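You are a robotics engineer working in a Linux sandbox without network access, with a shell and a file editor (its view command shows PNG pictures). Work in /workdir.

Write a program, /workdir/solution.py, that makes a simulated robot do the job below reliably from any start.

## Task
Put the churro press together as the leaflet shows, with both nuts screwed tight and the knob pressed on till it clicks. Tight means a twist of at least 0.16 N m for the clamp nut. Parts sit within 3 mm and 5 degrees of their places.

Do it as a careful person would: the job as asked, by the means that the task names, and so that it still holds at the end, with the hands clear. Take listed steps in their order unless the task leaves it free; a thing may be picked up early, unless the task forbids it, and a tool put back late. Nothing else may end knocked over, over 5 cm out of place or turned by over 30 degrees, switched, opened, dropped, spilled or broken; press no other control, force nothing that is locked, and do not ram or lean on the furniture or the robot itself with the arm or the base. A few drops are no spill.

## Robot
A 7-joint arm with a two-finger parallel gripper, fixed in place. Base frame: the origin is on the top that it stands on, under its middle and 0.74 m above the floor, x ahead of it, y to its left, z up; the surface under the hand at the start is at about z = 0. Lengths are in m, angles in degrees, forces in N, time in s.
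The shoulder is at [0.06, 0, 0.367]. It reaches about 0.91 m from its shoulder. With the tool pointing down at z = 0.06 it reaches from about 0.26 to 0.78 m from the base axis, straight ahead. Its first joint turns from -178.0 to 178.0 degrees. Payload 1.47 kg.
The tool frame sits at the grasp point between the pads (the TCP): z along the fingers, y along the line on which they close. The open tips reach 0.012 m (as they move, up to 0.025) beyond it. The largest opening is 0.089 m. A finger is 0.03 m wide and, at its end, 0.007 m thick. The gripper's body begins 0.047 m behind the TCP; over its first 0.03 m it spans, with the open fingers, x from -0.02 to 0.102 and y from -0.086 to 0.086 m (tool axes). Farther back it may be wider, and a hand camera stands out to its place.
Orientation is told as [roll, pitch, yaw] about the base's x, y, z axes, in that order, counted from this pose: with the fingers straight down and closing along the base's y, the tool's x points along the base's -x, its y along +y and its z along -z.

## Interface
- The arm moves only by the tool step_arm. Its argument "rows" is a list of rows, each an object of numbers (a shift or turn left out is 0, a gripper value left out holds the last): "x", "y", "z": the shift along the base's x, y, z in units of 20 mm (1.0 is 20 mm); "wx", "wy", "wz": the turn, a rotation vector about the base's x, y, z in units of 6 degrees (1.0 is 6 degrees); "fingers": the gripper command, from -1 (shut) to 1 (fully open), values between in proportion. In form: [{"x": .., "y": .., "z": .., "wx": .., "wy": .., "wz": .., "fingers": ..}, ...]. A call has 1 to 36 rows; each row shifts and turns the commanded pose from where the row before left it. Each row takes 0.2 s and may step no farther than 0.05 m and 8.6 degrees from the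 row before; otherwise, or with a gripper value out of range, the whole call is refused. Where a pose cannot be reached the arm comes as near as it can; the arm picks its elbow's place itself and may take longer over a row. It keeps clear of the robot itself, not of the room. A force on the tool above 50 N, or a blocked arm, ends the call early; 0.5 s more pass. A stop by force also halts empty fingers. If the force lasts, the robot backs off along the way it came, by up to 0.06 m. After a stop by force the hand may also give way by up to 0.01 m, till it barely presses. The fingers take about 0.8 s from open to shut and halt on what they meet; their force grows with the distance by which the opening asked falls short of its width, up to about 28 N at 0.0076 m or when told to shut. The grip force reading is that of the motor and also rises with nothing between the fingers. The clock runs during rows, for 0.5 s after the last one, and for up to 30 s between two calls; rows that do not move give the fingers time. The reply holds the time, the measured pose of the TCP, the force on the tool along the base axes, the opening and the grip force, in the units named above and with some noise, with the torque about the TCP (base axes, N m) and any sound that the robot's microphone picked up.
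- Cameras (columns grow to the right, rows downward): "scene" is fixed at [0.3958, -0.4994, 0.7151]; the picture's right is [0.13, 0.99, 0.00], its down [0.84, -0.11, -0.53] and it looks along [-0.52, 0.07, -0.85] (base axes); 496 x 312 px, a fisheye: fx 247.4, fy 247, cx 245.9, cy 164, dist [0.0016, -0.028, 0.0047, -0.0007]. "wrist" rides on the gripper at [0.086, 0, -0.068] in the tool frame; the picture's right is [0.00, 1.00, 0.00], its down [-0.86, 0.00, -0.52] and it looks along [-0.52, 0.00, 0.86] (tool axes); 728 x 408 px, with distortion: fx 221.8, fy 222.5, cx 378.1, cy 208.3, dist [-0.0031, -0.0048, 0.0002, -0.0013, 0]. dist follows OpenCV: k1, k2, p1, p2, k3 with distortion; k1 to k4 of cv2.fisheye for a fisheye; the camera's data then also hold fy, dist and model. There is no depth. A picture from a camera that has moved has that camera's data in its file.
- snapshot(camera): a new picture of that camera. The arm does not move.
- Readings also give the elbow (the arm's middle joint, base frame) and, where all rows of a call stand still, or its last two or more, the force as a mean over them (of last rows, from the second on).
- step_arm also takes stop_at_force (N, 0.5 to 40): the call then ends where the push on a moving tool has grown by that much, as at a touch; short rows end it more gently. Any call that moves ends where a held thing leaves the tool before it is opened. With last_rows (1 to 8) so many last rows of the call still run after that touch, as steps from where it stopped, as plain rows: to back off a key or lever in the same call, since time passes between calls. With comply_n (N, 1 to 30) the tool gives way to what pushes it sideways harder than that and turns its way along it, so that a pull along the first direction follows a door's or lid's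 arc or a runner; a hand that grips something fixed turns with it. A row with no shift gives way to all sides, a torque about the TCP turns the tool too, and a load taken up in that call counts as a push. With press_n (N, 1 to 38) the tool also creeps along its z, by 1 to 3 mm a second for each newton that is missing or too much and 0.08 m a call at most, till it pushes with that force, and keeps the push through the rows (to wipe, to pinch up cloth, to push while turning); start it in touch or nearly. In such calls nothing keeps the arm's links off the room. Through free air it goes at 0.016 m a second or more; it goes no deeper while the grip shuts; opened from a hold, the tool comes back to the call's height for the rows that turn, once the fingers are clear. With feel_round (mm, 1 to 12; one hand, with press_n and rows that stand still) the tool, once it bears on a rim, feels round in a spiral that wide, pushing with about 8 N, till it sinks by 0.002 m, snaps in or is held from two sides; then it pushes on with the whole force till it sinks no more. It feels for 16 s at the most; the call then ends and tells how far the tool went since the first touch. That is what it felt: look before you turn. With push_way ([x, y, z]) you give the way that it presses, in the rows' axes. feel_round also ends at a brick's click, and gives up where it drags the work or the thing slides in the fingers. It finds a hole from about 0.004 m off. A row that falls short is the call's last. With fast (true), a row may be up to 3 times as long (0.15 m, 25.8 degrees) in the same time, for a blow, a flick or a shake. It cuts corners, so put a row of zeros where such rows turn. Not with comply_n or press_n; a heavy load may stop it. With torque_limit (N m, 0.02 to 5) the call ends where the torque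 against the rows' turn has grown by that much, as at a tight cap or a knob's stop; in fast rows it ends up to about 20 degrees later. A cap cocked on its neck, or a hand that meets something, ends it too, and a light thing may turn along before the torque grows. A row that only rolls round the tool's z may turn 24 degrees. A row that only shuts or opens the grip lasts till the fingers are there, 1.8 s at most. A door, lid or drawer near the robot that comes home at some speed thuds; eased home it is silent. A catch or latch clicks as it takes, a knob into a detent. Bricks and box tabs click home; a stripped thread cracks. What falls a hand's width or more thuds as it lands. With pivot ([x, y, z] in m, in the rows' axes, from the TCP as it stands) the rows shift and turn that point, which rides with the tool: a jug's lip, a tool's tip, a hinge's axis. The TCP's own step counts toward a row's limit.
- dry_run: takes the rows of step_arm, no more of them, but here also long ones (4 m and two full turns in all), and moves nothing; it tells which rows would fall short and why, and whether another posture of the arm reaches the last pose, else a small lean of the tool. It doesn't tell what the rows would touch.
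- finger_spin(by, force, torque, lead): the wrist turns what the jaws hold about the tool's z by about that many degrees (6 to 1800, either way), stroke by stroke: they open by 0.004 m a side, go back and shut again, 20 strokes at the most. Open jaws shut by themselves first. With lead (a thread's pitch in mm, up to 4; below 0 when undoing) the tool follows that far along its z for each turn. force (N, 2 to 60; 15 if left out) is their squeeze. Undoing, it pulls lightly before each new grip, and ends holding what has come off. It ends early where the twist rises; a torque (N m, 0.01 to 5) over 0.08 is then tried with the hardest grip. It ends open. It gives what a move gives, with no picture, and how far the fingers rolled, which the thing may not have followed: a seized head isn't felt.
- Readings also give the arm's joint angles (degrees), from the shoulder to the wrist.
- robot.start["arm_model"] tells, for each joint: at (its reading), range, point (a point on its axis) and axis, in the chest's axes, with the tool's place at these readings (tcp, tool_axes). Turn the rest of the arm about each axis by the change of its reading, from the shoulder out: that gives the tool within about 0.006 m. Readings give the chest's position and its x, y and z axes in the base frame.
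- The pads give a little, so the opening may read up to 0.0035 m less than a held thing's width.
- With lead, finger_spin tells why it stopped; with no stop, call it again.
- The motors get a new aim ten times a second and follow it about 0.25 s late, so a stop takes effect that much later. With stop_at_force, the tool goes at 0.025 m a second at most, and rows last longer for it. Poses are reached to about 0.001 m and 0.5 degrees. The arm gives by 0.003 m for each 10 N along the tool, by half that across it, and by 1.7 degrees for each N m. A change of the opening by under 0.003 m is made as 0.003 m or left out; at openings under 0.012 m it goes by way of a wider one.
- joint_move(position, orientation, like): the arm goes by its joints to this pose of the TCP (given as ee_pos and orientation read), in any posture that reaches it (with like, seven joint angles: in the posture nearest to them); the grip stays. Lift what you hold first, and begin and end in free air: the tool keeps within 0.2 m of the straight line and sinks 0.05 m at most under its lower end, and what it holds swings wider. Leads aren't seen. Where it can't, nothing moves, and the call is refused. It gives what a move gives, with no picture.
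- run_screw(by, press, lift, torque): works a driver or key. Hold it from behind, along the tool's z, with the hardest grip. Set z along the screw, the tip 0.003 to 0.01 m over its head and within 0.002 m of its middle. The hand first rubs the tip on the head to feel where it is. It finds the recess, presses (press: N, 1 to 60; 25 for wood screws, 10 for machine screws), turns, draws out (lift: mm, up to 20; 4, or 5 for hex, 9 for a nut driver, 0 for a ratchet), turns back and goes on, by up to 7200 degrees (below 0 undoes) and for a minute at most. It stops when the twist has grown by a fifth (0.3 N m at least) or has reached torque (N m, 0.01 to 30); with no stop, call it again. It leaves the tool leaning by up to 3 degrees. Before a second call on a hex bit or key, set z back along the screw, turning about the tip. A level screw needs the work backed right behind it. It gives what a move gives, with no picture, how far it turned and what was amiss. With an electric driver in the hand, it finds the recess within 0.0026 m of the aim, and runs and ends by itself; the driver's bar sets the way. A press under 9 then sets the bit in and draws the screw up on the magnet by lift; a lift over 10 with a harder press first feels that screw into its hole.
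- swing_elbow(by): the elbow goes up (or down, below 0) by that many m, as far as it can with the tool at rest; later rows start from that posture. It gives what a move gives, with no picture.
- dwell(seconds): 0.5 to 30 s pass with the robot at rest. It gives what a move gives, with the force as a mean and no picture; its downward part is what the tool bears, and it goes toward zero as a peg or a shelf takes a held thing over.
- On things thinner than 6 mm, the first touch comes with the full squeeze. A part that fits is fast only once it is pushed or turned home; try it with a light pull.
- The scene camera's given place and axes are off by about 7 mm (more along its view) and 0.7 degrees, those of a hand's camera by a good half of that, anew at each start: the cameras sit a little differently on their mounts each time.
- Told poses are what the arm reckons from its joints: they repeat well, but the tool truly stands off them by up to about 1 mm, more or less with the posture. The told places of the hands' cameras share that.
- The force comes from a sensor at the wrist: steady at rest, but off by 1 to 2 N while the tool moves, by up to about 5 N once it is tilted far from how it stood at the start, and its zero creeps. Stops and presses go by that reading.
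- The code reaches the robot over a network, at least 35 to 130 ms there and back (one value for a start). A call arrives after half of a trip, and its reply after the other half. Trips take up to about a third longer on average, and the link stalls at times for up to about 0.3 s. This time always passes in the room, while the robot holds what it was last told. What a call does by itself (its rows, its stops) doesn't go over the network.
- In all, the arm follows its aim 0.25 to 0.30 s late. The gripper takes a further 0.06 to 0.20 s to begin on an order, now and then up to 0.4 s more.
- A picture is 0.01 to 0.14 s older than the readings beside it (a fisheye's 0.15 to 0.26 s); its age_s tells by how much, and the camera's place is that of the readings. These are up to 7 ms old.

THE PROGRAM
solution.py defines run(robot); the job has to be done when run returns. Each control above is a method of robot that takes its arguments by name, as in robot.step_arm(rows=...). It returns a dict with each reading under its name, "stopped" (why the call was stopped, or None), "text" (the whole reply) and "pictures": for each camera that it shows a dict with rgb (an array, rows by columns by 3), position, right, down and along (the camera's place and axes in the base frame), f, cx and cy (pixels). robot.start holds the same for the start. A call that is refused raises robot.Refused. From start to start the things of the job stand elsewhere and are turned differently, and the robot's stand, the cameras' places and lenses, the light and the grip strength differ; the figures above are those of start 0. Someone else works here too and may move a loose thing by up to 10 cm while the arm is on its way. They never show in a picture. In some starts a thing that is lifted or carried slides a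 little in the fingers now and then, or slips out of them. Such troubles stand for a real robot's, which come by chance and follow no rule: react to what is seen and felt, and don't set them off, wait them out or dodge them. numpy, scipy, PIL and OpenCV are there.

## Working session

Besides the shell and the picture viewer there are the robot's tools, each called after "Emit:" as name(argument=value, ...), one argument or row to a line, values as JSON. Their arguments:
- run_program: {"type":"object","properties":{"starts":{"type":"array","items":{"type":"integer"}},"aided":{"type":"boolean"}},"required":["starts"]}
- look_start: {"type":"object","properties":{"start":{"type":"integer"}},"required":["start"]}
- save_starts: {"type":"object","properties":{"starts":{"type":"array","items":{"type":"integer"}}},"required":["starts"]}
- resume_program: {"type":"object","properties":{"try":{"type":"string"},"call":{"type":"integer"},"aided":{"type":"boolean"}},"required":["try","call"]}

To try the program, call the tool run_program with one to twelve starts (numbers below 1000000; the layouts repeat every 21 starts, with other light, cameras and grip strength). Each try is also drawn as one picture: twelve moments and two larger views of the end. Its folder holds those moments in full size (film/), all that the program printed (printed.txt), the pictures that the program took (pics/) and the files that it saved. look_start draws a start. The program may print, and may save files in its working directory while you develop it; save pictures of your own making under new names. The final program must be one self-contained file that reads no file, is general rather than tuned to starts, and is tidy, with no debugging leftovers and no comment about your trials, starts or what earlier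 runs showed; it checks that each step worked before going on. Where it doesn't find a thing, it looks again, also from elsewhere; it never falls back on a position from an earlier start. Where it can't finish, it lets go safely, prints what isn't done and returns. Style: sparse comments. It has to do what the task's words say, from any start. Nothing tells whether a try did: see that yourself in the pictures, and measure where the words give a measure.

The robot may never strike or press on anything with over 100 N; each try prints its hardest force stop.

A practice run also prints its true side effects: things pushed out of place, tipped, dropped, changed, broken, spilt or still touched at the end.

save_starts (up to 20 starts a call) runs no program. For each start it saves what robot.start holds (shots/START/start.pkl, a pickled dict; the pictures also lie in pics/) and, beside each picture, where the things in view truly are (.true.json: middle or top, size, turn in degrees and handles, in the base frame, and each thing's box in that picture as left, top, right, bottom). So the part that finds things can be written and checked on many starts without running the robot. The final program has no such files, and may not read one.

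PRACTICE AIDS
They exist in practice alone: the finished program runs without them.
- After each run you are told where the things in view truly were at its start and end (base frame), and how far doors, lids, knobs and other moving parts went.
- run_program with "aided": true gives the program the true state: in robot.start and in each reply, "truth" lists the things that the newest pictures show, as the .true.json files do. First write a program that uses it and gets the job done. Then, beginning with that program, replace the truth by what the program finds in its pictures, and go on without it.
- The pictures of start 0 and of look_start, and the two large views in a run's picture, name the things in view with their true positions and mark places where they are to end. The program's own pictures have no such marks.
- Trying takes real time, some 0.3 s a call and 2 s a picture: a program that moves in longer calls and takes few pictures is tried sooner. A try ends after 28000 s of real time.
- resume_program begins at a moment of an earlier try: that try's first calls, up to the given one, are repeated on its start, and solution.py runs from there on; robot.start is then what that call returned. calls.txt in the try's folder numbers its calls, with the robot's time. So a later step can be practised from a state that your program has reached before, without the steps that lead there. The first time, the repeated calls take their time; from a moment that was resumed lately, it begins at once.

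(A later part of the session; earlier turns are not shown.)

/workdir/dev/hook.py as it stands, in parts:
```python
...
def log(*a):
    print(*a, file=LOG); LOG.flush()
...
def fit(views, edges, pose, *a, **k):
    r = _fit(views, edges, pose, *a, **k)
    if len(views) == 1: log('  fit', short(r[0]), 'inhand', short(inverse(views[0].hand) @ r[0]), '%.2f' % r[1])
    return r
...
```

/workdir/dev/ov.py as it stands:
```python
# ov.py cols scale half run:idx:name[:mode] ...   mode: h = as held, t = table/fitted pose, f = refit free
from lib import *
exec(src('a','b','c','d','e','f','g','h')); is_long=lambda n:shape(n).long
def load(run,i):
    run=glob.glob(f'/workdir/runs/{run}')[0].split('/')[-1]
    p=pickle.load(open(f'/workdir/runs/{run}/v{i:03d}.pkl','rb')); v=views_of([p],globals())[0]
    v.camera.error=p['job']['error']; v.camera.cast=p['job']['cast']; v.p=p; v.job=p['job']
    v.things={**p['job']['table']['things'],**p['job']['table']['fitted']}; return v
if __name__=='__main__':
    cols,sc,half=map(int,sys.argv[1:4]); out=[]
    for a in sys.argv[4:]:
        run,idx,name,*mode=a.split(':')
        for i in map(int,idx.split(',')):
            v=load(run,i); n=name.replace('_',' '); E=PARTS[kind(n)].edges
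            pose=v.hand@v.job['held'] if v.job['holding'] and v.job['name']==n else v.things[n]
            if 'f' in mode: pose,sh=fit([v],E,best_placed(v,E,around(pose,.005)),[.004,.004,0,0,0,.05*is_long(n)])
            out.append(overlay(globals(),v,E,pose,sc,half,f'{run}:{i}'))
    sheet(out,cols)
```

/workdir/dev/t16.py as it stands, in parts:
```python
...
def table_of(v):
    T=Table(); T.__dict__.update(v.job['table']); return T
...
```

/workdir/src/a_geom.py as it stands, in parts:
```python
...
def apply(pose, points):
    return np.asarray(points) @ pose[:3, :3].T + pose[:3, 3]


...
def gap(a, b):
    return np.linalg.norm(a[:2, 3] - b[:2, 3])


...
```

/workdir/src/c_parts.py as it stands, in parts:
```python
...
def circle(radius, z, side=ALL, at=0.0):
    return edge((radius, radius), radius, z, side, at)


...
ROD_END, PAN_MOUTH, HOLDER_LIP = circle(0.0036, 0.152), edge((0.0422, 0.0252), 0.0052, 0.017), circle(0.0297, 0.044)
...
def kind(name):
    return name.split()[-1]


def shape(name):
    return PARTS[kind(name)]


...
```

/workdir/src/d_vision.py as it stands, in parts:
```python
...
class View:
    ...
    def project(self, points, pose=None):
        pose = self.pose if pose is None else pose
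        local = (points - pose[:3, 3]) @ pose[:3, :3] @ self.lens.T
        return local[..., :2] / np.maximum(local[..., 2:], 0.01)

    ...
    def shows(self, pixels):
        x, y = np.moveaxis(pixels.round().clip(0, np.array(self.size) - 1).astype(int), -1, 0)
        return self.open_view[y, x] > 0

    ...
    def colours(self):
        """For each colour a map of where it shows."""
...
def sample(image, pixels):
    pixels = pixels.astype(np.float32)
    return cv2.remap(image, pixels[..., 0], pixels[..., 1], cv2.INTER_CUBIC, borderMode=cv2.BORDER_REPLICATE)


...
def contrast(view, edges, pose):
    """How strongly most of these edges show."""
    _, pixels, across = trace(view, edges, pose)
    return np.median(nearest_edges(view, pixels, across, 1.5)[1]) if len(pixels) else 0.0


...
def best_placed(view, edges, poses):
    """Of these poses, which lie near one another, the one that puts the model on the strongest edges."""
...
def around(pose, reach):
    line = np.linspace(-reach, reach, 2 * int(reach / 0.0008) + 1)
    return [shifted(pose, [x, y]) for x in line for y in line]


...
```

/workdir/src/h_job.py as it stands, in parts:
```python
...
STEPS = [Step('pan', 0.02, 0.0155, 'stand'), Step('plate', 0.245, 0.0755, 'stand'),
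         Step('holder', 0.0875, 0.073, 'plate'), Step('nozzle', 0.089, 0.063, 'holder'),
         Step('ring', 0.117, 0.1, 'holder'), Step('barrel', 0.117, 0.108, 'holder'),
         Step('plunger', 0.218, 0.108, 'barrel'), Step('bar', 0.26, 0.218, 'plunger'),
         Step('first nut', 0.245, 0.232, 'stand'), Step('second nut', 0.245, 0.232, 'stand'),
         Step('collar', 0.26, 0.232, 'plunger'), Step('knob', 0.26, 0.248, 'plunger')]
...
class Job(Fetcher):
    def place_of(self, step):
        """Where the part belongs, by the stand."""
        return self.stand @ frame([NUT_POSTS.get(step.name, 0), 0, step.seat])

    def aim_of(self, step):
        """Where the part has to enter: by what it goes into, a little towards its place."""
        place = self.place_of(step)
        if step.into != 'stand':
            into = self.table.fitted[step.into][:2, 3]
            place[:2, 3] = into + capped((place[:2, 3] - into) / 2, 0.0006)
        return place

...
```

Emit:
run_program(
  starts=[121,203,204,205,206,207,208,209,210,211,212,213],
  aided=true,
)

```text
start 121: the program ran to its end; ended at 1302 s after 598 calls; force stops 0; side effects: none; picture: runs/040_start121/film.png
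truly, at the start (base frame, m): press stand middle [0.321, -0.305, 0.122], turned -156.0 degrees; drip pan middle [0.318, -0.129, 0.009], turned 144.0 degrees; bridge plate middle [0.188, -0.041, 0.006], turned -111.0 degrees; nozzle holder middle [0.31, 0.077, 0.022], turned -169.0 degrees; star nozzle middle [0.323, -0.022, 0.019], turned -20.0 degrees; seal ring middle [0.399, 0.093, 0.004], turned -40.0 degrees; dough barrel middle [0.513, -0.357, 0.055], turned -176.0 degrees; dough plunger middle [0.501, -0.568, 0.076], turned 59.0 degrees; guide bar middle [0.042, -0.342, 0.007], turned 33.0 degrees; stop collar middle [0.445, -0.457, 0.006], turned 112.0 degrees; clamp nut middle [0.245, 0.209, 0.008], turned -94.0 degrees; clamp nut middle [0.347, -0.483, 0.008], turned 61.0 degrees; palm knob middle [0.279, -0.474, 0.017], turned 105.0 degrees
truly, at the end (base frame, m): press stand middle [0.321, -0.305, 0.122], turned -156.0 degrees; drip pan middle [0.32, -0.305, 0.024], turned -156.0 degrees; bridge plate middle [0.32, -0.305, 0.081], turned 24.0 degrees; nozzle holder middle [0.321, -0.305, 0.095], turned 139.0 degrees; dough barrel middle [0.322, -0.306, 0.163], turned -178.0 degrees; dough plunger middle [0.321, -0.305, 0.184], turned 61.0 degrees; guide bar middle [0.321, -0.305, 0.225], turned -156.0 degrees; stop collar middle [0.321, -0.305, 0.238], turned 112.0 degrees; clamp nut middle [0.392, -0.274, 0.24], turned -107.0 degrees; clamp nut middle [0.25, -0.336, 0.24], turned 121.0 degrees; palm knob middle [0.321, -0.305, 0.265], turned 10.0 degrees
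The churro press is put together.

start 203: the program ran to its end; ended at 1073 s after 449 calls; force stops 0; side effects: none; picture: runs/040_start203/film.png
truly, at the start (base frame, m): press stand middle [0.268, -0.135, 0.122], turned -97.0 degrees; drip pan middle [0.335, 0.065, 0.009], turned 96.0 degrees; bridge plate middle [0.199, 0.141, 0.006], turned -90.0 degrees; nozzle holder middle [0.295, 0.172, 0.022], turned -78.0 degrees; star nozzle middle [0.199, 0.288, 0.019], turned -138.0 degrees; seal ring middle [0.333, 0.271, 0.004], turned -47.0 degrees; dough barrel middle [0.189, -0.402, 0.055], turned 49.0 degrees; dough plunger middle [0.278, -0.434, 0.076], turned -180.0 degrees; guide bar middle [0.067, -0.336, 0.007], turned -71.0 degrees; stop collar middle [0.439, -0.144, 0.006], turned -85.0 degrees; clamp nut middle [0.315, 0.368, 0.008], turned -167.0 degrees; clamp nut middle [0.369, -0.297, 0.008], turned -32.0 degrees; palm knob middle [0.436, -0.369, 0.017], turned -125.0 degrees; churro press leaflet middle [0.564, 0.144, 0.133], turned -90.0 degrees; nozzle rest middle [0.405, 0.09, 0.016], turned 90.0 degrees
truly, at the end (base frame, m): press stand middle [0.267, -0.135, 0.122], turned -97.0 degrees; drip pan middle [0.268, -0.135, 0.024], turned -97.0 degrees; bridge plate middle [0.268, -0.135, 0.081], turned 83.0 degrees; nozzle holder middle [0.268, -0.134, 0.095], turned -160.0 degrees; dough barrel middle [0.267, -0.134, 0.163], turned 87.0 degrees; guide bar middle [0.268, -0.135, 0.225], turned -97.0 degrees; stop collar middle [0.268, -0.135, 0.238], turned -97.0 degrees; clamp nut middle [0.277, -0.057, 0.24], turned -163.0 degrees; clamp nut middle [0.258, -0.212, 0.24], turned 42.0 degrees; palm knob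 middle [0.267, -0.134, 0.265], turned -112.0 degrees
The churro press is put together.

start 204: the program ran to its end; ended at 1408 s after 611 calls; force stops 0; side effects: none; picture: runs/040_start204/film.png
truly, at the start (base frame, m): press stand middle [0.222, -0.116, 0.122], turned -105.0 degrees; drip pan middle [0.269, 0.072, 0.009], turned -90.0 degrees; bridge plate middle [0.166, 0.156, 0.006], turned -98.0 degrees; nozzle holder middle [0.388, 0.171, 0.022], turned 1.0 degrees; star nozzle middle [0.439, -0.191, 0.019], turned -157.0 degrees; seal ring middle [0.345, 0.334, 0.004], turned -100.0 degrees; dough barrel middle [0.431, -0.322, 0.055], turned -157.0 degrees; dough plunger middle [0.235, -0.571, 0.076], turned 126.0 degrees; guide bar middle [0.162, -0.357, 0.007], turned -105.0 degrees; stop collar middle [0.355, -0.45, 0.006], turned -6.0 degrees; clamp nut middle [0.273, 0.295, 0.008], turned -117.0 degrees; clamp nut middle [0.096, -0.227, 0.008], turned -171.0 degrees; palm knob middle [0.298, -0.322, 0.017], turned 136.0 degrees; churro press leaflet middle [0.542, 0.09, 0.133], turned -90.0 degrees; nozzle rest middle [0.355, 0.09, 0.016], turned 90.0 degrees
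truly, at the end (base frame, m): press stand middle [0.222, -0.116, 0.122], turned -105.0 degrees; drip pan middle [0.222, -0.116, 0.024], turned -104.0 degrees; bridge plate middle [0.222, -0.117, 0.081], turned -105.0 degrees; nozzle holder middle [0.222, -0.116, 0.095], turned -113.0 degrees; dough barrel middle [0.222, -0.116, 0.163], turned -155.0 degrees; guide bar middle [0.221, -0.117, 0.225], turned -105.0 degrees; stop collar middle [0.222, -0.117, 0.238], turned 12.0 degrees; clamp nut middle [0.241, -0.041, 0.24], turned -157.0 degrees; clamp nut middle [0.202, -0.192, 0.24], turned -165.0 degrees; palm knob middle [0.222, -0.117, 0.265], turned 152.0 degrees
The churro press is put together.

start 205: the program ran to its end; ended at 1115 s after 494 calls; force stops 0; side effects: none; picture: runs/040_start205/film.png
truly, at the start (base frame, m): press stand middle [0.321, -0.305, 0.122], turned -156.0 degrees; drip pan middle [0.318, -0.129, 0.009], turned 144.0 degrees; bridge plate middle [0.188, -0.041, 0.006], turned -111.0 degrees; nozzle holder middle [0.31, 0.077, 0.022], turned -169.0 degrees; star nozzle middle [0.323, -0.022, 0.019], turned -20.0 degrees; seal ring middle [0.399, 0.093, 0.004], turned -40.0 degrees; dough barrel middle [0.513, -0.357, 0.055], turned -176.0 degrees; dough plunger middle [0.501, -0.568, 0.076], turned 59.0 degrees; guide bar middle [0.042, -0.342, 0.007], turned 33.0 degrees; stop collar middle [0.445, -0.457, 0.006], turned 112.0 degrees; clamp nut middle [0.245, 0.209, 0.008], turned -94.0 degrees; clamp nut middle [0.347, -0.483, 0.008], turned 61.0 degrees; palm knob middle [0.279, -0.474, 0.017], turned 105.0 degrees; nozzle rest middle [0.405, -0.06, 0.016], turned 90.0 degrees
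truly, at the end (base frame, m): press stand middle [0.321, -0.305, 0.122], turned -156.0 degrees; drip pan middle [0.322, -0.305, 0.024], turned -156.0 degrees; bridge plate middle [0.322, -0.305, 0.081], turned 23.0 degrees; nozzle holder middle [0.321, -0.305, 0.095], turned 138.0 degrees; dough barrel middle [0.321, -0.304, 0.163], turned -178.0 degrees; dough plunger middle [0.322, -0.304, 0.184], turned 61.0 degrees; guide bar middle [0.322, -0.304, 0.225], turned -156.0 degrees; stop collar middle [0.322, -0.305, 0.238], turned 111.0 degrees; clamp nut middle [0.393, -0.274, 0.24], turned -107.0 degrees; clamp nut middle [0.25, -0.336, 0.24], turned 120.0 degrees; palm knob middle [0.322, -0.304, 0.265], turned 118.0 degrees
The churro press is put together.

start 206: the program ran to its end; ended at 627 s after 393 calls; force stops 0; side effects: none; picture: runs/040_start206/film.png
truly, at the start (base frame, m): press stand middle [0.504, -0.14, 0.122], turned 134.0 degrees; drip pan middle [0.343, -0.034, 0.009], turned -20.0 degrees; bridge plate middle [0.31, -0.154, 0.006], turned -48.0 degrees; nozzle holder middle [0.354, 0.119, 0.022], turned -119.0 degrees; star nozzle middle [0.662, -0.043, 0.019], turned -125.0 degrees; seal ring middle [0.419, 0.173, 0.004], turned 140.0 degrees; dough barrel middle [0.634, -0.287, 0.055], turned 150.0 degrees; dough plunger middle [0.806, -0.033, 0.076], turned -1.0 degrees; guide bar middle [0.56, -0.492, 0.007], turned 112.0 degrees; stop collar middle [0.703, -0.325, 0.006], turned 92.0 degrees; clamp nut middle [0.257, 0.087, 0.008], turned 109.0 degrees; clamp nut middle [0.567, -0.339, 0.008], turned 107.0 degrees; palm knob middle [0.585, -0.009, 0.017], turned 116.0 degrees; churro press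 leaflet middle [0.613, 0.225, 0.133], turned -45.0 degrees; nozzle rest middle [0.47, 0.103, 0.016], turned 135.0 degrees
truly, at the end (base frame, m): press stand middle [0.504, -0.14, 0.122], turned 134.0 degrees; drip pan middle [0.504, -0.14, 0.024], turned -46.0 degrees; bridge plate middle [0.505, -0.14, 0.081], turned -46.0 degrees; nozzle holder middle [0.504, -0.14, 0.095], turned -163.0 degrees; star nozzle middle [0.504, -0.14, 0.082], turned -135.0 degrees; seal ring middle [0.504, -0.14, 0.104], turned 145.0 degrees; dough barrel middle [0.504, -0.139, 0.163], turned 159.0 degrees; dough plunger middle [0.936, -0.035, 0.014], turned 122.0 degrees; guide bar middle [0.56, -0.492, 0.007], turned 112.0 degrees; stop collar middle [0.703, -0.325, 0.006], turned 92.0 degrees; clamp nut middle [0.257, 0.087, 0.008], turned 109.0 degrees; clamp nut middle [0.567, -0.339, 0.008], turned 107.0 degrees; palm knob middle [0.585, -0.009, 0.017], turned 116.0 degrees
Stopped: there is no room to take the plunger. Not fitted: plunger, bar, first nut, second nut, collar, knob.

start 207: the program ran to its end; ended at 1211 s after 566 calls; force stops 0; side effects: none; picture: runs/040_start207/film.png
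truly, at the start (base frame, m): press stand middle [0.539, -0.092, 0.122], turned 49.0 degrees; drip pan middle [0.298, 0.221, 0.009], turned 131.0 degrees; bridge plate middle [0.21, 0.042, 0.006], turned -32.0 degrees; nozzle holder middle [0.26, 0.336, 0.022], turned -102.0 degrees; star nozzle middle [0.38, -0.037, 0.019], turned -143.0 degrees; seal ring middle [0.371, 0.084, 0.004], turned -174.0 degrees; dough barrel middle [0.69, -0.186, 0.055], turned -31.0 degrees; dough plunger middle [0.832, -0.073, 0.076], turned 17.0 degrees; guide bar middle [0.57, -0.312, 0.007], turned 32.0 degrees; stop collar middle [0.745, -0.048, 0.006], turned 168.0 degrees; clamp nut middle [0.079, 0.261, 0.008], turned 172.0 degrees; clamp nut middle [0.426, -0.285, 0.008], turned 140.0 degrees; palm knob middle [0.629, -0.4, 0.017], turned 147.0 degrees
truly, at the end (base frame, m): press stand middle [0.539, -0.092, 0.122], turned 49.0 degrees; drip pan middle [0.539, -0.091, 0.024], turned 49.0 degrees; bridge plate middle [0.538, -0.092, 0.081], turned -131.0 degrees; nozzle holder middle [0.539, -0.092, 0.095], turned 177.0 degrees; dough barrel middle [0.54, -0.092, 0.163], turned -26.0 degrees; dough plunger middle [0.539, -0.091, 0.184], turned 11.0 degrees; guide bar middle [0.539, -0.091, 0.225], turned 49.0 degrees; clamp nut middle [0.589, -0.033, 0.24], turned 48.0 degrees; clamp nut middle [0.488, -0.152, 0.24], turned -146.0 degrees; palm knob middle [0.539, -0.091, 0.265], turned 172.0 degrees
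The churro press is put together.

start 208: the program ran to its end; ended at 1341 s after 657 calls; force stops 0; side effects: none; picture: runs/040_start208/film.png
truly, at the start (base frame, m): press stand middle [0.341, -0.35, 0.122], turned -151.0 degrees; drip pan middle [0.334, -0.13, 0.009], turned -77.0 degrees; bridge plate middle [0.181, -0.105, 0.006], turned -97.0 degrees; nozzle holder middle [0.39, 0.127, 0.022], turned 176.0 degrees; star nozzle middle [0.431, -0.176, 0.023], turned -56.0 degrees; seal ring middle [0.437, -0.082, 0.004], turned -146.0 degrees; dough barrel middle [0.31, -0.508, 0.055], turned 101.0 degrees; dough plunger middle [0.148, -0.485, 0.076], turned 53.0 degrees; guide bar middle [0.133, -0.654, 0.007], turned 10.0 degrees; stop collar middle [0.373, -0.753, 0.006], turned 163.0 degrees; clamp nut middle [0.357, -0.007, 0.008], turned 3.0 degrees; clamp nut middle [0.46, -0.712, 0.008], turned 163.0 degrees; palm knob middle [0.232, -0.55, 0.017], turned -152.0 degrees; churro press leaflet middle [0.593, -0.089, 0.133], turned -91.0 degrees; nozzle rest middle [0.431, -0.176, 0.016], turned 124.0 degrees
truly, at the end (base frame, m): press stand middle [0.341, -0.35, 0.122], turned -151.0 degrees; drip pan middle [0.342, -0.349, 0.024], turned 29.0 degrees; bridge plate middle [0.341, -0.35, 0.081], turned 29.0 degrees; nozzle holder middle [0.342, -0.35, 0.095], turned 130.0 degrees; dough barrel middle [0.342, -0.35, 0.163], turned 130.0 degrees; dough plunger middle [0.341, -0.351, 0.184], turned 84.0 degrees; guide bar middle [0.342, -0.35, 0.225], turned -151.0 degrees; stop collar middle [0.342, -0.352, 0.238], turned -120.0 degrees; clamp nut middle [0.41, -0.312, 0.24], turned -7.0 degrees; clamp nut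 middle [0.273, -0.387, 0.24], turned -26.0 degrees; palm knob middle [0.341, -0.351, 0.265], turned -130.0 degrees; nozzle rest middle [0.431, -0.176, 0.016], turned 124.0 degrees
The churro press is put together.

start 209: the program ran to its end; ended at 1288 s after 592 calls; force stops 0; side effects: none; picture: runs/040_start209/film.png
truly, at the start (base frame, m): press stand middle [0.289, -0.179, 0.122], turned -86.0 degrees; drip pan middle [0.305, 0.025, 0.009], turned -66.0 degrees; bridge plate middle [0.173, 0.049, 0.006], turned -105.0 degrees; nozzle holder middle [0.171, 0.262, 0.022], turned 21.0 degrees; star nozzle middle [0.322, 0.17, 0.019], turned 127.0 degrees; seal ring middle [0.397, 0.261, 0.004], turned -83.0 degrees; dough barrel middle [0.447, -0.061, 0.055], turned 172.0 degrees; dough plunger middle [0.41, -0.206, 0.076], turned -163.0 degrees; guide bar middle [0.187, -0.518, 0.007], turned -81.0 degrees; stop collar middle [0.264, -0.385, 0.006], turned 46.0 degrees; clamp nut middle [0.409, 0.184, 0.008], turned 167.0 degrees; clamp nut middle [0.127, -0.258, 0.008], turned -3.0 degrees; palm knob middle [0.04, -0.293, 0.017], turned 15.0 degrees
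truly, at the end (base frame, m): press stand middle [0.288, -0.179, 0.122], turned -86.0 degrees; drip pan middle [0.289, -0.179, 0.024], turned -86.0 degrees; bridge plate middle [0.289, -0.178, 0.081], turned -86.0 degrees; nozzle holder middle [0.288, -0.178, 0.095], turned -85.0 degrees; dough barrel middle [0.289, -0.177, 0.163], turned 170.0 degrees; guide bar middle [0.289, -0.178, 0.225], turned -86.0 degrees; stop collar middle [0.29, -0.178, 0.238], turned 70.0 degrees; clamp nut middle [0.293, -0.257, 0.24], turned 56.0 degrees; clamp nut middle [0.283, -0.101, 0.24], turned 123.0 degrees; palm knob middle [0.29, -0.178, 0.265], turned 69.0 degrees
The churro press is put together.

start 210: the program ran to its end; ended at 1230 s after 550 calls; force stops 0; side effects: none; picture: runs/040_start210/film.png
truly, at the start (base frame, m): press stand middle [0.278, -0.367, 0.122], turned 69.0 degrees; drip pan middle [0.289, -0.157, 0.009], turned -82.0 degrees; bridge plate middle [0.19, -0.118, 0.006], turned -80.0 degrees; nozzle holder middle [0.315, -0.005, 0.022], turned 0.0 degrees; star nozzle middle [0.395, -0.057, 0.019], turned -44.0 degrees; seal ring middle [0.333, 0.091, 0.004], turned -134.0 degrees; dough barrel middle [0.0, -0.453, 0.055], turned -7.0 degrees; dough plunger middle [0.607, -0.525, 0.076], turned 150.0 degrees; guide bar middle [0.287, -0.542, 0.007], turned 0.0 degrees; stop collar middle [0.213, -0.631, 0.006], turned -161.0 degrees; clamp nut middle [0.173, 0.064, 0.008], turned -139.0 degrees; clamp nut middle [0.183, -0.694, 0.008], turned -103.0 degrees; palm knob middle [0.436, -0.705, 0.017], turned 167.0 degrees
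truly, at the end (base frame, m): press stand middle [0.278, -0.367, 0.122], turned 69.0 degrees; drip pan middle [0.278, -0.368, 0.024], turned -111.0 degrees; bridge plate middle [0.278, -0.367, 0.081], turned -111.0 degrees; nozzle holder middle [0.278, -0.367, 0.095], turned -60.0 degrees; dough barrel middle [0.277, -0.368, 0.163], turned 33.0 degrees; dough plunger middle [0.278, -0.367, 0.184], turned 135.0 degrees; guide bar middle [0.278, -0.367, 0.225], turned -111.0 degrees; clamp nut middle [0.305, -0.294, 0.24], turned 137.0 degrees; clamp nut middle [0.25, -0.439, 0.24], turned -11.0 degrees; palm knob middle [0.278, -0.367, 0.265], turned 161.0 degrees
The churro press is put together.

start 211: the program ran to its end; ended at 623 s after 377 calls; force stops 0; side effects: none; picture: runs/040_start211/film.png
truly, at the start (base frame, m): press stand middle [0.408, 0.029, 0.122], turned -133.0 degrees; drip pan middle [0.614, 0.191, 0.009], turned -36.0 degrees; bridge plate middle [0.513, 0.293, 0.006], turned -120.0 degrees; nozzle holder middle [0.835, 0.238, 0.022], turned 62.0 degrees; star nozzle middle [0.585, 0.011, 0.019], turned 16.0 degrees; seal ring middle [0.712, 0.222, 0.004], turned 109.0 degrees; dough barrel middle [0.5, -0.144, 0.055], turned -133.0 degrees; dough plunger middle [0.465, -0.248, 0.076], turned 97.0 degrees; guide bar middle [0.181, -0.282, 0.007], turned 111.0 degrees; stop collar middle [0.481, -0.047, 0.006], turned -51.0 degrees; clamp nut middle [0.762, 0.366, 0.008], turned -61.0 degrees; clamp nut middle [0.227, -0.016, 0.008], turned 56.0 degrees; palm knob middle [0.317, -0.184, 0.017], turned -81.0 degrees
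truly, at the end (base frame, m): press stand middle [0.408, 0.029, 0.122], turned -133.0 degrees; drip pan middle [0.408, 0.03, 0.024], turned 47.0 degrees; bridge plate middle [0.408, 0.029, 0.081], turned -133.0 degrees; nozzle holder middle [0.41, 0.029, 0.095], turned 48.0 degrees; star nozzle middle [0.41, 0.029, 0.082], turned 19.0 degrees; seal ring middle [0.65, 0.278, 0.004], turned 113.0 degrees; dough barrel middle [0.409, 0.029, 0.155], turned -111.0 degrees; dough plunger middle [0.465, -0.248, 0.076], turned 97.0 degrees; guide bar middle [0.181, -0.282, 0.007], turned 111.0 degrees; stop collar middle [0.481, -0.047, 0.006], turned -51.0 degrees; clamp nut middle [0.762, 0.366, 0.008], turned -61.0 degrees; clamp nut middle [0.227, -0.016, 0.008], turned 56.0 degrees; palm knob middle [0.317, -0.184, 0.017], turned -81.0 degrees
Stopped: there is no room to take the barrel. Not fitted: barrel, plunger, bar, first nut, second nut, collar, knob.

start 212: the program ran to its end; ended at 1133 s after 473 calls; force stops 0; side effects: none; picture: runs/040_start212/film.png
truly, at the start (base frame, m): press stand middle [0.503, -0.044, 0.122], turned 138.0 degrees; drip pan middle [0.349, 0.115, 0.009], turned -53.0 degrees; bridge plate middle [0.232, -0.012, 0.006], turned -25.0 degrees; nozzle holder middle [0.189, 0.271, 0.022], turned -158.0 degrees; star nozzle middle [0.226, 0.353, 0.019], turned 34.0 degrees; seal ring middle [0.295, 0.227, 0.004], turned 31.0 degrees; dough barrel middle [0.578, -0.257, 0.055], turned 85.0 degrees; dough plunger middle [0.676, -0.152, 0.076], turned -47.0 degrees; guide bar middle [0.619, -0.345, 0.007], turned 55.0 degrees; stop collar middle [0.638, -0.001, 0.006], turned -109.0 degrees; clamp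 nut middle [0.315, 0.318, 0.008], turned 2.0 degrees; clamp nut middle [0.343, -0.237, 0.008], turned 35.0 degrees; palm knob middle [0.82, -0.299, 0.017], turned 112.0 degrees; nozzle rest middle [0.4, 0.173, 0.016], turned 135.0 degrees; churro press leaflet middle [0.537, 0.296, 0.133], turned -46.0 degrees
truly, at the end (base frame, m): press stand middle [0.502, -0.045, 0.122], turned 137.0 degrees; drip pan middle [0.503, -0.045, 0.024], turned -42.0 degrees; bridge plate middle [0.502, -0.045, 0.081], turned -42.0 degrees; nozzle holder middle [0.501, -0.045, 0.095], turned 129.0 degrees; dough barrel middle [0.501, -0.044, 0.163], turned 108.0 degrees; guide bar middle [0.502, -0.045, 0.225], turned -43.0 degrees; clamp nut middle [0.445, 0.008, 0.24], turned -145.0 degrees; clamp nut middle [0.56, -0.098, 0.24], turned -97.0 degrees; palm knob middle [0.502, -0.044, 0.265], turned 165.0 degrees
The churro press is put together.

start 213: the program ran to its end; ended at 1190 s after 513 calls; force stops 0; side effects: none; picture: runs/040_start213/film.png
truly, at the start (base frame, m): press stand middle [0.478, 0.041, 0.122], turned -139.0 degrees; drip pan middle [0.737, 0.147, 0.009], turned -158.0 degrees; bridge plate middle [0.489, 0.313, 0.006], turned -159.0 degrees; nozzle holder middle [0.623, 0.225, 0.022], turned 121.0 degrees; star nozzle middle [0.637, 0.405, 0.019], turned 22.0 degrees; seal ring middle [0.711, 0.36, 0.004], turned 74.0 degrees; dough barrel middle [0.538, -0.142, 0.055], turned -68.0 degrees; dough plunger middle [0.373, -0.122, 0.076], turned 28.0 degrees; guide bar middle [0.299, -0.216, 0.007], turned -42.0 degrees; stop collar middle [0.543, -0.234, 0.006], turned -150.0 degrees; clamp nut middle [0.565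, -0.02, 0.008], turned 47.0 degrees; clamp nut middle [0.258, -0.022, 0.008], turned 31.0 degrees; palm knob middle [0.364, -0.376, 0.017], turned -111.0 degrees; nozzle rest middle [0.668, 0.095, 0.016], turned 45.0 degrees; churro press leaflet middle [0.818, 0.006, 0.133], turned -136.0 degrees
truly, at the end (base frame, m): press stand middle [0.478, 0.041, 0.122], turned -139.0 degrees; drip pan middle [0.477, 0.042, 0.024], turned -138.0 degrees; bridge plate middle [0.478, 0.042, 0.081], turned -139.0 degrees; nozzle holder middle [0.477, 0.042, 0.095], turned 107.0 degrees; dough barrel middle [0.477, 0.042, 0.163], turned -47.0 degrees; guide bar middle [0.477, 0.042, 0.225], turned 41.0 degrees; stop collar middle [0.477, 0.041, 0.238], turned -118.0 degrees; clamp nut middle [0.419, -0.011, 0.24], turned 121.0 degrees; clamp nut middle [0.536, 0.092, 0.24], turned -53.0 degrees; palm knob middle [0.477, 0.041, 0.265], turned -55.0 degrees
The churro press is put together.
```

```bash
cd /workdir && ./S '040_*'; python3 dev/off2.py '040_*' | tail -6; grep -c '> ease' runs/040_*/log.txt | tr '\n' ' '; ./L 040_start211 '> fit_part ring' 120 210 | grep -v -E 'joint|dry'
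```

```text
== 040_start121 12 parts; The churro press is put together.
  LOST knob #501  [0.2941, -0.4397, 0.1147] [0
   aside:plate feel:plate feel:plate feel:plate aside:plunger slid:bar search:knob rehover:knob aside:knob
== 040_start203 12 parts; The churro press is put together.
  
== 040_start204 12 parts; The churro press is put together.
  LOST plate #102  [0.1904, 0.2359, 0.073] [0.2
   search:plate aside:plate slid:plate feel:plate slid:bar feel:bar noclose:firstnut rehover:firstnut aside:firstnut
== 040_start205 12 parts; The churro press is put together.
   aside:plate aside:plunger
== 040_start206 7 parts; Stopped: there is no room to take the plunger. Not fitted: plunger, bar, first nut, second nut, collar, knob.
  LOST plunger #234  [0.8052, -0.0321, 0.1883] [0
  LOST plunger #283  [0.7551, -0.0895, 0.2216] [-
   feel:plate slid:holder search:plunger aside:plunger search:plunger
== 040_start207 12 parts; The churro press is put together.
   feel:pan aside:plate feel:plate aside:plunger feel:bar feel:firstnut aside:secondnut
== 040_start208 12 parts; The churro press is put together.
  LOST plate #94  [0.1896, -0.2007, 0.163] [0.
  LOST plunger #308  [0.1472, -0.4847, 0.1929] [0
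   aside:plate search:plate aside:plate slid:plate slid:ring search:plunger slid:bar aside:firstnut noclose:secondnut rehover:secondnut aside:collar slid:knob feel:knob
== 040_start209 12 parts; The churro press is put together.
  LOST collar #474  [0.264, -0.3844, 0.0722] [0.
   noclose:plate aside:plate slid:plate slid:plate slid:plate feel:plate search:collar aside:collar
== 040_start210 12 parts; The churro press is put together.
   aside:plate aside:plunger slid:plunger aside:bar slid:firstnut aside:secondnut aside:knob
== 040_start211 6 parts; Stopped: there is no room to take the barrel. Not fitted: barrel, plunger, bar, first nut, second nut, collar, knob.
   aside:holder slid:ring search:barrel
== 040_start212 12 parts; The churro press is put together.
   aside:plate aside:knob
== 040_start213 12 parts; The churro press is put together.
   feel:plate aside:ring feel:bar slid:bar aside:firstnut feel:firstnut aside:secondnut
pan seen rms [0.7 0.6] true rms [0.7 0.7] diff rms [0.7 0.6] max true 1.4142135623730965
plate seen rms [0.5 0.6] true rms [0.7 0.6] diff rms [0.5 0.4] max true 1.4142135623730963
holder seen rms [0.8 1. ] true rms [0.6 0.6] diff rms [0.8 1. ] max true 1.4142135623730965
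nozzle seen rms [1.1 1.1] true rms [1. 1.] diff rms [1.  0.9] max true 2.236067977499792
ring seen rms [0.9 1. ] true rms [1.  0.6] diff rms [0.7 0.9] max true 1.4142135623730965
barrel seen rms [0.9 1.1] true rms [1.  0.8] diff rms [1.  0.8] max true 2.2360679774997916
runs/040_start121/log.txt:12 runs/040_start203/log.txt:10 runs/040_start204/log.txt:9 runs/040_start205/log.txt:9 runs/040_start206/log.txt:6 runs/040_start207/log.txt:13 runs/040_start208/log.txt:9 runs/040_start209/log.txt:12 runs/040_start210/log.txt:9 runs/040_start211/log.txt:10 runs/040_start212/log.txt:9 runs/040_start213/log.txt:9 > fit_part ring
> take ring
> hover_over ring ()
   #176 step_ 15 t 329.4 [0.7048, 0.2215, 0.3298] [0.2, -0.1, -160.9] F [0.2, 0.1, 0.3] M [0.0, 0.03, 0.0] op 0.0625 0.0 
   #177 picture v036
   #178 step_ 1 t 330.5 [0.7047, 0.2214, 0.33] [0.2, 0.0, -160.9] F [0.1, 0.3, 0.2] M [-0.04, 0.02, 0.0] op 0.0625 0.1 
   #179 step_ 7 6 t 341.2 [0.7123, 0.2242, 0.0848] [0.2, 0.0, -161.0] F [-0.1, 0.1, -0.2] M [-0.02, -0.02, -0.01] op 0.0625 0.0 
   #180 picture v037
> locate (v36 v37) ring
  fit <711.8 223.3 0.0 h-0.0 t0.0> inhand <-1.3 0.1 84.6 h-160.9 t179.7> 0.91
  fit <711.8 223.3 0.0 h-0.0 t0.0> inhand <-1.3 0.1 84.6 h-160.9 t179.7> 0.91
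< locate <711.8 223.3 0.0 h-0.0 t0.0>
< hover_over (<711.8 223.3 24.9 h-161.0 t180.0> True)
> close_on ring (<711.8 223.3 24.9 h-161.0 t180.0> True)
   #181 step_ 1 t 342.4 [0.7121, 0.2242, 0.0694] [0.2, 0.0, -161.0] F [-0.1, 0.3, 0.0] M [-0.05, -0.02, 0.0] op 0.0625 0.0 
   #182 step_ 13 4 t 345.7 [0.7119, 0.2229, 0.0247] [-0.2, 0.1, -161.0] F [-0.2, 0.3, 0.2] M [-0.04, -0.03, 0.0] op 0.0625 0.1 
   #183 step_ 1 t 346.9 [0.7119, 0.2229, 0.0246] [-0.2, 0.1, -161.0] F [0.0, 0.4, 0.1] M [-0.05, -0.01, -0.01] op 0.0464 0.0 
   #184 picture v038
  fit <711.5 224.3 -0.2 h0.0 t0.0> inhand <-0.5 -1.4 25.0 h-160.9 t179.8> 0.12
   #185 step_ 5 t 348.9 [0.7115, 0.2232, 0.0701] [-0.2, 0.1, -160.9] F [0.1, 0.2, -0.1] M [-0.04, 0.02, -0.02] op 0.0464 0.0 
< close_on True <-0.5 0.1 24.8 h-160.9 t179.8>
< take None
> put_in ring
> turn_for ring
< turn_for 5.236
   #187 step_ 14 t 352.9 [0.537, 0.0883, 0.1904] [-0.2, 0.3, -168.1] F [-0.2, 0.3, 0.0] M [-0.04, -0.02, 0.0] op 0.0464 0.0 
   #188 step_ 14 t 356.4 [0.4082, 0.0291, 0.3304] [-0.4, 0.3, -173.2] F [-0.2, 0.2, -0.1] M [-0.03, -0.04, -0.01] op 0.0464 0.0 
   #189 step_ 5 6 t 363.8 [0.4087, 0.0294, 0.167] [-0.4, 0.2, -173.2] F [0.1, 0.3, 0.3] M [-0.05, 0.01, -0.01] op 0.0464 0.0 
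> check_held
   #190 picture v039
  fit <711.9 222.9 0.5 h-0.0 t0.0> inhand <-0.5 0.1 24.3 h-160.9 t179.8> 0.07
  fit <409.0 29.7 131.5 h-12.3 t0.1> inhand <-0.4 -0.0 35.5 h-160.9 t179.8> 0.25
  fit <419.2 31.0 142.7 h-11.9 t12.7> inhand <9.9 -0.1 24.3 h-161.4 t167.4> 0.41
< check_held True <10.0 -0.1 24.8 h-161.4 t167.4>
   #191 step_ 4 t 365.5 [0.4035, 0.0281, 0.1559] [-0.6, -12.4, -173.2] F [-0.3, 0.2, 0.8] M [-0.02, -0.09, 0.0] op 0.0464 0.0 
> lower <408.1 29.8 100.0 h-12.5 t0.0> 1 0.1133
   #192 step_ 11 2.5 t 367.3 [0.4043, 0.0297, 0.1429] [-0.1, -12.6, -173.3] F [-0.4, 0.1, 0.9] M [-0.02, 0.0, 0.01] op 0.0464 0.1 ["stop 6: FORCE"]
< lower None <408.6 30.4 116.5 h-12.4 t0.0>
   #193 step_ 1 t 368.2 [0.4044, 0.0297, 0.1429] [-0.1, -12.6, -173.3] F [-0.2, 0.1, 0.7] M [-0.01, -0.01, 0.0] op 0.0464 0.1 
> ease [-0.0004 -0.0003]
   #194 step_ 1 2.5 t 369.0 [0.4033, 0.0288, 0.1431] [-0.1, -12.6, -173.3] F [0.1, 0.5, 0.4] M [-0.07, -0.02, 0.03] op 0.0464 0.0 
< ease True
   #195 step_ 1 t 370.1 [0.4032, 0.0288, 0.143] [-0.1, -12.6, -173.3] F [-0.2, 0.2, 0.0] M [-0.03, -0.03, 0.01] op 0.0625 0.0 
< put_in None
   #196 step_ 3 t 371.3 [0.4029, 0.0287, 0.1634] [-0.1, -12.6, -173.3] F [0.0, -0.1, 0.1] M [0.01, -0.01, -0.01] op 0.0625 0.0 
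   #197 step_ 1 t 372.2 [0.403, 0.0287, 0.1632] [-0.1, -12.6, -173.3] F [0.2, 0.1, 0.0] M [-0.01, 0.02, 0.0] op 0.0625 0.0 
   #198 step_ 2 t 373.2 [0.4031, 0.029, 0.1864] [-0.1, -12.5, -173.3] F [-0.4, 0.0, -0.1] M [-0.02, -0.05, 0.0] op 0.0625 0.0 
   #199 picture v040
> verify ring v40
  fit <408.5 30.0 72.7 h47.5 t0.0> inhand <28.9 -0.3 110.4 h139.9 t167.4> 0.96
  fit <405.0 26.6 100.2 h47.5 t0.0> inhand <19.1 2.6 84.5 h139.9 t167.4> 0.42
< verify False
   #200 step_ 5 t 375.2 [0.4038, 0.029, 0.2758] [-0.1, -12.5, -173.3] F [0.0, 0.4, -0.1] M [-0.05, -0.02, 0.0] op 0.0625 0.1 
   #201 step_ 7 t 377.3 [0.4039, 0.0292, 0.2755] [9.1, -8.8, 139.9] F [-0.1, 0.1, -0.1] M [-0.03, -0.02, 0.01] op 0.0625 0.1 
   #202 picture v041
> verify ring v41
  fit <408.3 30.3 72.7 h47.5 t0.0> inhand <32.9 -35.1 197.0 h93.8 t167.3> 0.95
  fit <404.4 31.1 100.1 h47.5 t0.0> inhand <25.2 -29.0 171.2 h93.8 t167.3> 0.32
< verify True
< fit_part None
> fit_part barrel
> take barrel
> hover_over barrel ()
   #204 step_ 8 t 380.1 [0.5002, -0.1422, 0.2805] [0.3, -0.1, 161.9] F [-0.1, 0.2, 0.0] M [-0.04, -0.02, -0.01] op 0.0625 0.1 
   #206 picture v042
   #207 step_ 1 t 382.3 [0.5001, -0.1418, 0.2804] [0.3, -0.2, 161.9] F [-0.3, 0.3, 0.0] M [-0.04, -0.05, 0.0] op 0.0625 0.0 
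   #208 step_ 4 6 t 387.8 [0.5001, -0.1414, 0.1661] [-0.2, -0.1, 162.4] F [-0.1, 0.0, 0.1] M [0.0, -0.02, 0.0] op 0.0625 0.0 
   #209 picture v043
> locate (v42 v43) barrel
  fit <501.0 -143.7 0.0 h-0.0 t0.0> inhand <1.2 2.0 166.0 h162.4 t179.8> 0.93
  fit <501.0 -143.7 0.0 h-0.0 t0.0> inhand <1.2 2.0 166.0 h162.4 t179.8> 0.93
< locate <501.0 -143.7 0.0 h-0.0 t0.0>
< hover_over (<501.0 -143.7 105.7 h162.2 t180.0> True)
> close_on barrel (<501.0 -143.7 105.7 h162.2 t180.0> True)
   #210 step_ 1 t 388.8 [0.5014, -0.1431, 0.1506] [-0.2, -0.2, 162.4] F [0.0, 0.3, 0.2] M [-0.05, -0.01, 0.0] op 0.0625 0.1 
   #211 step_ 13 4 t 392.1 [0.5008, -0.1437, 0.1065] [0.3, 0.3, 161.9] F [-0.3, 0.2, 0.1] M [-0.02, -0.04, 0.0] op 0.0625 0.0 
   #212 step_ 1 t 393.3 [0.5009, -0.1435, 0.1067] [0.2, 0.3, 161.9] F [0.0, 0.5, 0.2] M [0.02, -0.01, -0.01] op 0.0508 28.4 
   #213 picture v044
  fit <500.7 -144.2 -0.5 h-0.0 t0.0> inhand <-1.4 0.3 107.0 h161.9 t179.6> 0.83
   #214 step_ 5 t 395.1 [0.5008, -0.1437, 0.1515] [0.3, 0.3, 161.9] F [0.0, 0.2, -1.1] M [-0.03, -0.02, 0.0] op 0.0508 28.0 
< close_on True <-1.4 0.3 107.0 h161.9 t179.6>
< take None
> put_in barrel
> turn_for barrel
< turn_for 5.847
   #216 step_ 14 t 399.2 [0.4085, 0.0312, 0.2707] [0.4, 0.5, -175.6] F [0.1, 0.2, -0.9] M [-0.03, 0.0, 0.0] op 0.0508 28.1 
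   #217 step_ 2 t 400.3 [0.4092, 0.0307, 0.2804] [0.4, 0.5, -175.7] F [0.1, 0.3, -1.5] M [-0.05, 0.01, -0.01] op 0.0508 28.1 
   #218 step_ 2 6 t 402.4 [0.4083, 0.031, 0.2495] [0.4, 0.5, -175.7] F [-0.1, 0.1, -1.1] M [-0.03, -0.02, 0.0] op 0.0508 27.6 
> check_held
   #219 picture v045
< check_held False <-1.4 0.3 107.0 h161.9 t179.6>
   #220 step_ 4 t 404.0 [0.4092, 0.0307, 0.2365] [0.4, 0.5, -175.7] F [-0.2, 0.4, -1.0] M [-0.06, -0.04, 0.0] op 0.0508 27.8 
> lower <408.1 30.0 108.0 h22.5 t0.0> 0.117 0.108
   #221 step_ 19 2.5 t 408.5 [0.4087, 0.0309, 0.2113] [0.3, 0.1, -175.7] F [-0.3, 0.1, -1.2] M [-0.02, -0.06, 0.0] op 0.0508 27.9 
< lower None <407.6 30.0 104.3 h22.4 t0.1>
> check_held
   #222 picture v046
< check_held False <-1.4 0.3 107.0 h161.9 t179.6>
   #223 step_ 1 t 409.5 [0.4087, 0.0309, 0.2114] [0.3, 0.1, -175.7] F [-0.4, 0.2, -1.2] M [-0.03, -0.07, 0.0] op 0.0508 27.7 
> ease [ 0.0004 -0.0003]
   #224 step_ 1 2.5 t 410.4 [0.4087, 0.0309, 0.2113] [0.3, 0.1, -175.7] F [-0.3, 0.3, -1.2] M [-0.05, -0.06, 0.0] op 0.0508 27.9 
< ease True
> centre_holder
   #225 picture v047
  fit <408.1 29.9 72.7 h47.5 t0.0> inhand <-1.5 -0.0 138.7 h136.8 t179.7> 0.54
> ease [ 0.0008 -0.0005]
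   #226 step_ 2 2.5 t 411.6 [0.4096, 0.0307, 0.2119] [0.3, 0.1, -175.7] F [-0.3, 0.0, -1.1] M [-0.01, -0.05, 0.01] op 0.0508 27.8 
< ease True
   #227 picture v048
  fit <408.0 29.8 72.7 h47.5 t0.0> inhand <-2.6 -0.3 139.3 h136.8 t179.6> 0.54
> ease [ 0.0008 -0.0004]
   #228 step_ 2 2.5 t 412.8 [0.4105, 0.0304, 0.2115] [0.2, 0.0, -175.7] F [-0.7, 0.3, -1.3] M [-0.02, 0.0, 0.0] op 0.0508 28.0 
< ease True
   #229 picture v049
  fit <408.0 30.0 72.7 h47.5 t0.0> inhand <-3.3 -0.4 139.0 h136.8 t179.7> 0.55
> ease [ 0.0007 -0.0005]
   #230 step_ 2 2.5 t 414.0 [0.4111, 0.0297, 0.212] [0.2, 0.0, -175.7] F [-0.6, 0.4, -1.0] M [0.03, -0.01, 0.0] op 0.0508 28.0 
< ease True
   #231 picture v050
```

```bash
cd /workdir/dev && grep -h -A8 '> close_on ring' ../runs/03*/log.txt ../runs/04*/log.txt | grep -B1 'picture' | grep step_ | awk '{for(i=1;i<=NF;i++) if($i=="op") printf "%s/%s ", $(i+1),$(i+2)}'; echo; cat > t36.py <<'E'
from t16 import *
import glob,re,os
res={}
class J(Job):
    def __init__(s,T): s.table=T
def test(v,T,step):
    j=J(T); part,place=shape(step.name),j.aim_of(step)
    edges = ROD_END if step.name == 'plunger' else part.edges
    pose, share = fit([v], edges, best_placed(v, edges, around(place, 0.003)),[0.0015, 0.0015, 0.0005, 0, 0, 0.03 * part.long])
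    return share, 1e3*min(gap(pose, place), gap(pose, j.place_of(step))), contrast(v,edges,pose), colour(v,step.name,pose)
FACES={'pan':(0.01,0.003),'plate':(0.023,0.012),'bar':(0.012,0.014),'holder':(0.028,0.044),'nozzle':(0.017,0.037),'ring':(0.0215,0.008),'nut':(0.01,0.015),'collar':(0.01,0.012),'knob':(0.012,0.034)}
def colour(v,name,pose):
    if kind(name) not in FACES: return 0
    px=v.project(apply(pose,circle(*FACES[kind(name)])[:,:3])); px=px[v.shows(px)]
    return sample(v.colours[shape(name).colour if shape(name).colour!='dark' else 'grey'],px[None]).mean()/255 if len(px) else 0
for d in sorted(glob.glob('/workdir/runs/03[1289]_*')+glob.glob('/workdir/runs/04*')):
    run=os.path.basename(d); L=open(d+'/log.txt').read()
    if 'put together' not in open(d+'/printed.txt').read(): continue
    prev=None
    for step in STEPS:
        m=re.findall(r'> verify %s v(\d+)'%step.name,L)
        v=load(run,int(m[-1])); T=table_of(v)
        res.setdefault(step.name,[[],[]])[0].append(test(v,T,step))
        if prev is not None: res[step.name][1].append(test(prev,T,step))
        prev=v
np.set_printoptions(precision=2,suppress=True,linewidth=200)
for n,(p,q) in res.items():
    p=np.array(p); q=np.array(q).reshape(-1,4)
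    print(n.ljust(10),'POS share',np.sort(p[:,0])[:4],'off',np.sort(p[:,1])[-2:],'contr',np.sort(p[:,2])[:3],'col',np.sort(p[:,3])[:3])
    print(' '*10,'NEG share',np.sort(q[:,0])[-4:],'contr',np.sort(q[:,2])[-3:],'col',np.sort(q[:,3])[-3:],'pass now',((q[:,0]>.3)&(q[:,1]<4)&((n!='plunger')|(q[:,2]>5))).sum(),'of',len(q))
E
python3 t36.py
```

```text
0.0496/16.2 0.05/18.2 0.062/0.0 0.0499/18.2 0.0497/19.1 0.0501/18.3 0.0493/18.2 0.0499/18.6 0.0499/18.6 0.0495/18.2 0.0491/16.4 0.0499/19.0 0.0492/19.1 0.0496/18.9 0.05/18.5 0.0496/18.2 0.05/18.8 0.0491/18.7 0.0497/18.1 0.0497/17.0 0.0497/17.7 0.0497/18.7 0.0499/18.4 0.0491/17.0 0.0491/16.6 0.0492/16.3 0.0493/18.8 0.05/18.4 0.0493/16.9 0.0492/17.5 0.0499/18.9 0.0497/18.3 0.0497/18.5 0.0496/15.8 0.0496/18.4 0.0491/18.3 0.0493/17.0 0.0499/18.8 0.0493/16.9 0.0492/18.6 0.0499/18.9 0.0492/18.1 0.0497/18.6 0.0497/19.0 0.0498/17.9 0.0498/18.7 0.05/19.2 0.0492/16.5 0.0493/18.7 0.05/18.1 0.0493/18.7 0.0491/16.5 0.05/18.2 0.049/18.6 0.0499/18.0 0.0492/16.7 0.0501/18.5 0.0464/0.0 0.0493/17.9 0.0499/18.6 0.0499/18.4 
pan        POS share [0.79 0.81 0.84 0.86] off [1.63 1.7 ] contr [11.04 13.04 13.05] col [1. 1. 1.]
           NEG share [] contr [] col [] pass now 0 of 0
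plate      POS share [0.76 0.8  0.81 0.81] off [1.85 2.05] contr [8.48 8.52 9.5 ] col [1. 1. 1.]
           NEG share [0.37 0.37 0.39 0.42] contr [1.67 1.72 1.86] col [0.11 0.15 0.26] pass now 12 of 44
holder     POS share [0.63 0.77 0.78 0.81] off [1.87 3.41] contr [ 9.26 10.11 10.29] col [0.98 0.99 0.99]
           NEG share [0.31 0.31 0.33 0.38] contr [1.57 1.63 1.87] col [0. 0. 0.] pass now 5 of 44
nozzle     POS share [0.49 0.49 0.51 0.51] off [2.56 2.94] contr [3.63 3.9  4.26] col [0.79 0.84 0.84]
           NEG share [0.54 0.54 0.55 0.56] contr [5.1  5.32 6.55] col [0.17 0.17 0.17] pass now 22 of 44
ring       POS share [0.49 0.61 0.61 0.62] off [2.44 3.05] contr [6.62 7.01 7.02] col [0.75 0.85 0.88]
           NEG share [0.46 0.51 0.51 0.53] contr [5.57 5.66 5.67] col [0. 0. 0.] pass now 11 of 44
barrel     POS share [0.69 0.73 0.79 0.87] off [2.  3.2] contr [11.94 14.99 15.15] col [0. 0. 0.]
           NEG share [0.44 0.45 0.48 0.5 ] contr [2.2  2.5  2.71] col [0. 0. 0.] pass now 13 of 44
plunger    POS share [0.5  0.69 0.69 0.75] off [2.59 2.68] contr [6.94 7.8  7.96] col [0. 0. 0.]
           NEG share [0.56 0.56 0.62 0.62] contr [5.   5.12 7.63] col [0. 0. 0.] pass now 3 of 44
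bar        POS share [0.61 0.64 0.66 0.7 ] off [1.3  1.35] contr [5.62 6.98 7.3 ] col [1. 1. 1.]
           NEG share [0.42 0.42 0.42 0.43] contr [2.13 2.18 2.52] col [1. 1. 1.] pass now 18 of 44
first nut  POS share [0.62 0.62 0.63 0.65] off [1.65 1.71] contr [4.07 4.28 4.29] col [1. 1. 1.]
           NEG share [0.6  0.62 0.65 0.65] contr [12.88 13.12 13.37] col [1. 1. 1.] pass now 34 of 44
second nut POS share [0.63 0.63 0.64 0.66] off [1.53 2.69] contr [4.22 4.43 4.55] col [1. 1. 1.]
           NEG share [0.55 0.58 0.61 0.67] contr [ 7.38  7.78 17.1 ] col [1. 1. 1.] pass now 11 of 44
collar     POS share [0.52 0.58 0.6  0.61] off [1.74 2.15] contr [6.8  7.15 7.24] col [0.78 0.8  0.8 ]
           NEG share [0.38 0.4  0.45 0.47] contr [1.85 1.86 1.9 ] col [0. 0. 0.] pass now 11 of 44
knob       POS share [0.88 0.9  0.92 0.92] off [1.57 1.93] contr [8.24 8.93 9.41] col [1. 1. 1.]
           NEG share [0.46 0.5  0.52 0.52] contr [2.33 2.35 2.69] col [0. 0. 0.] pass now 16 of 44
```

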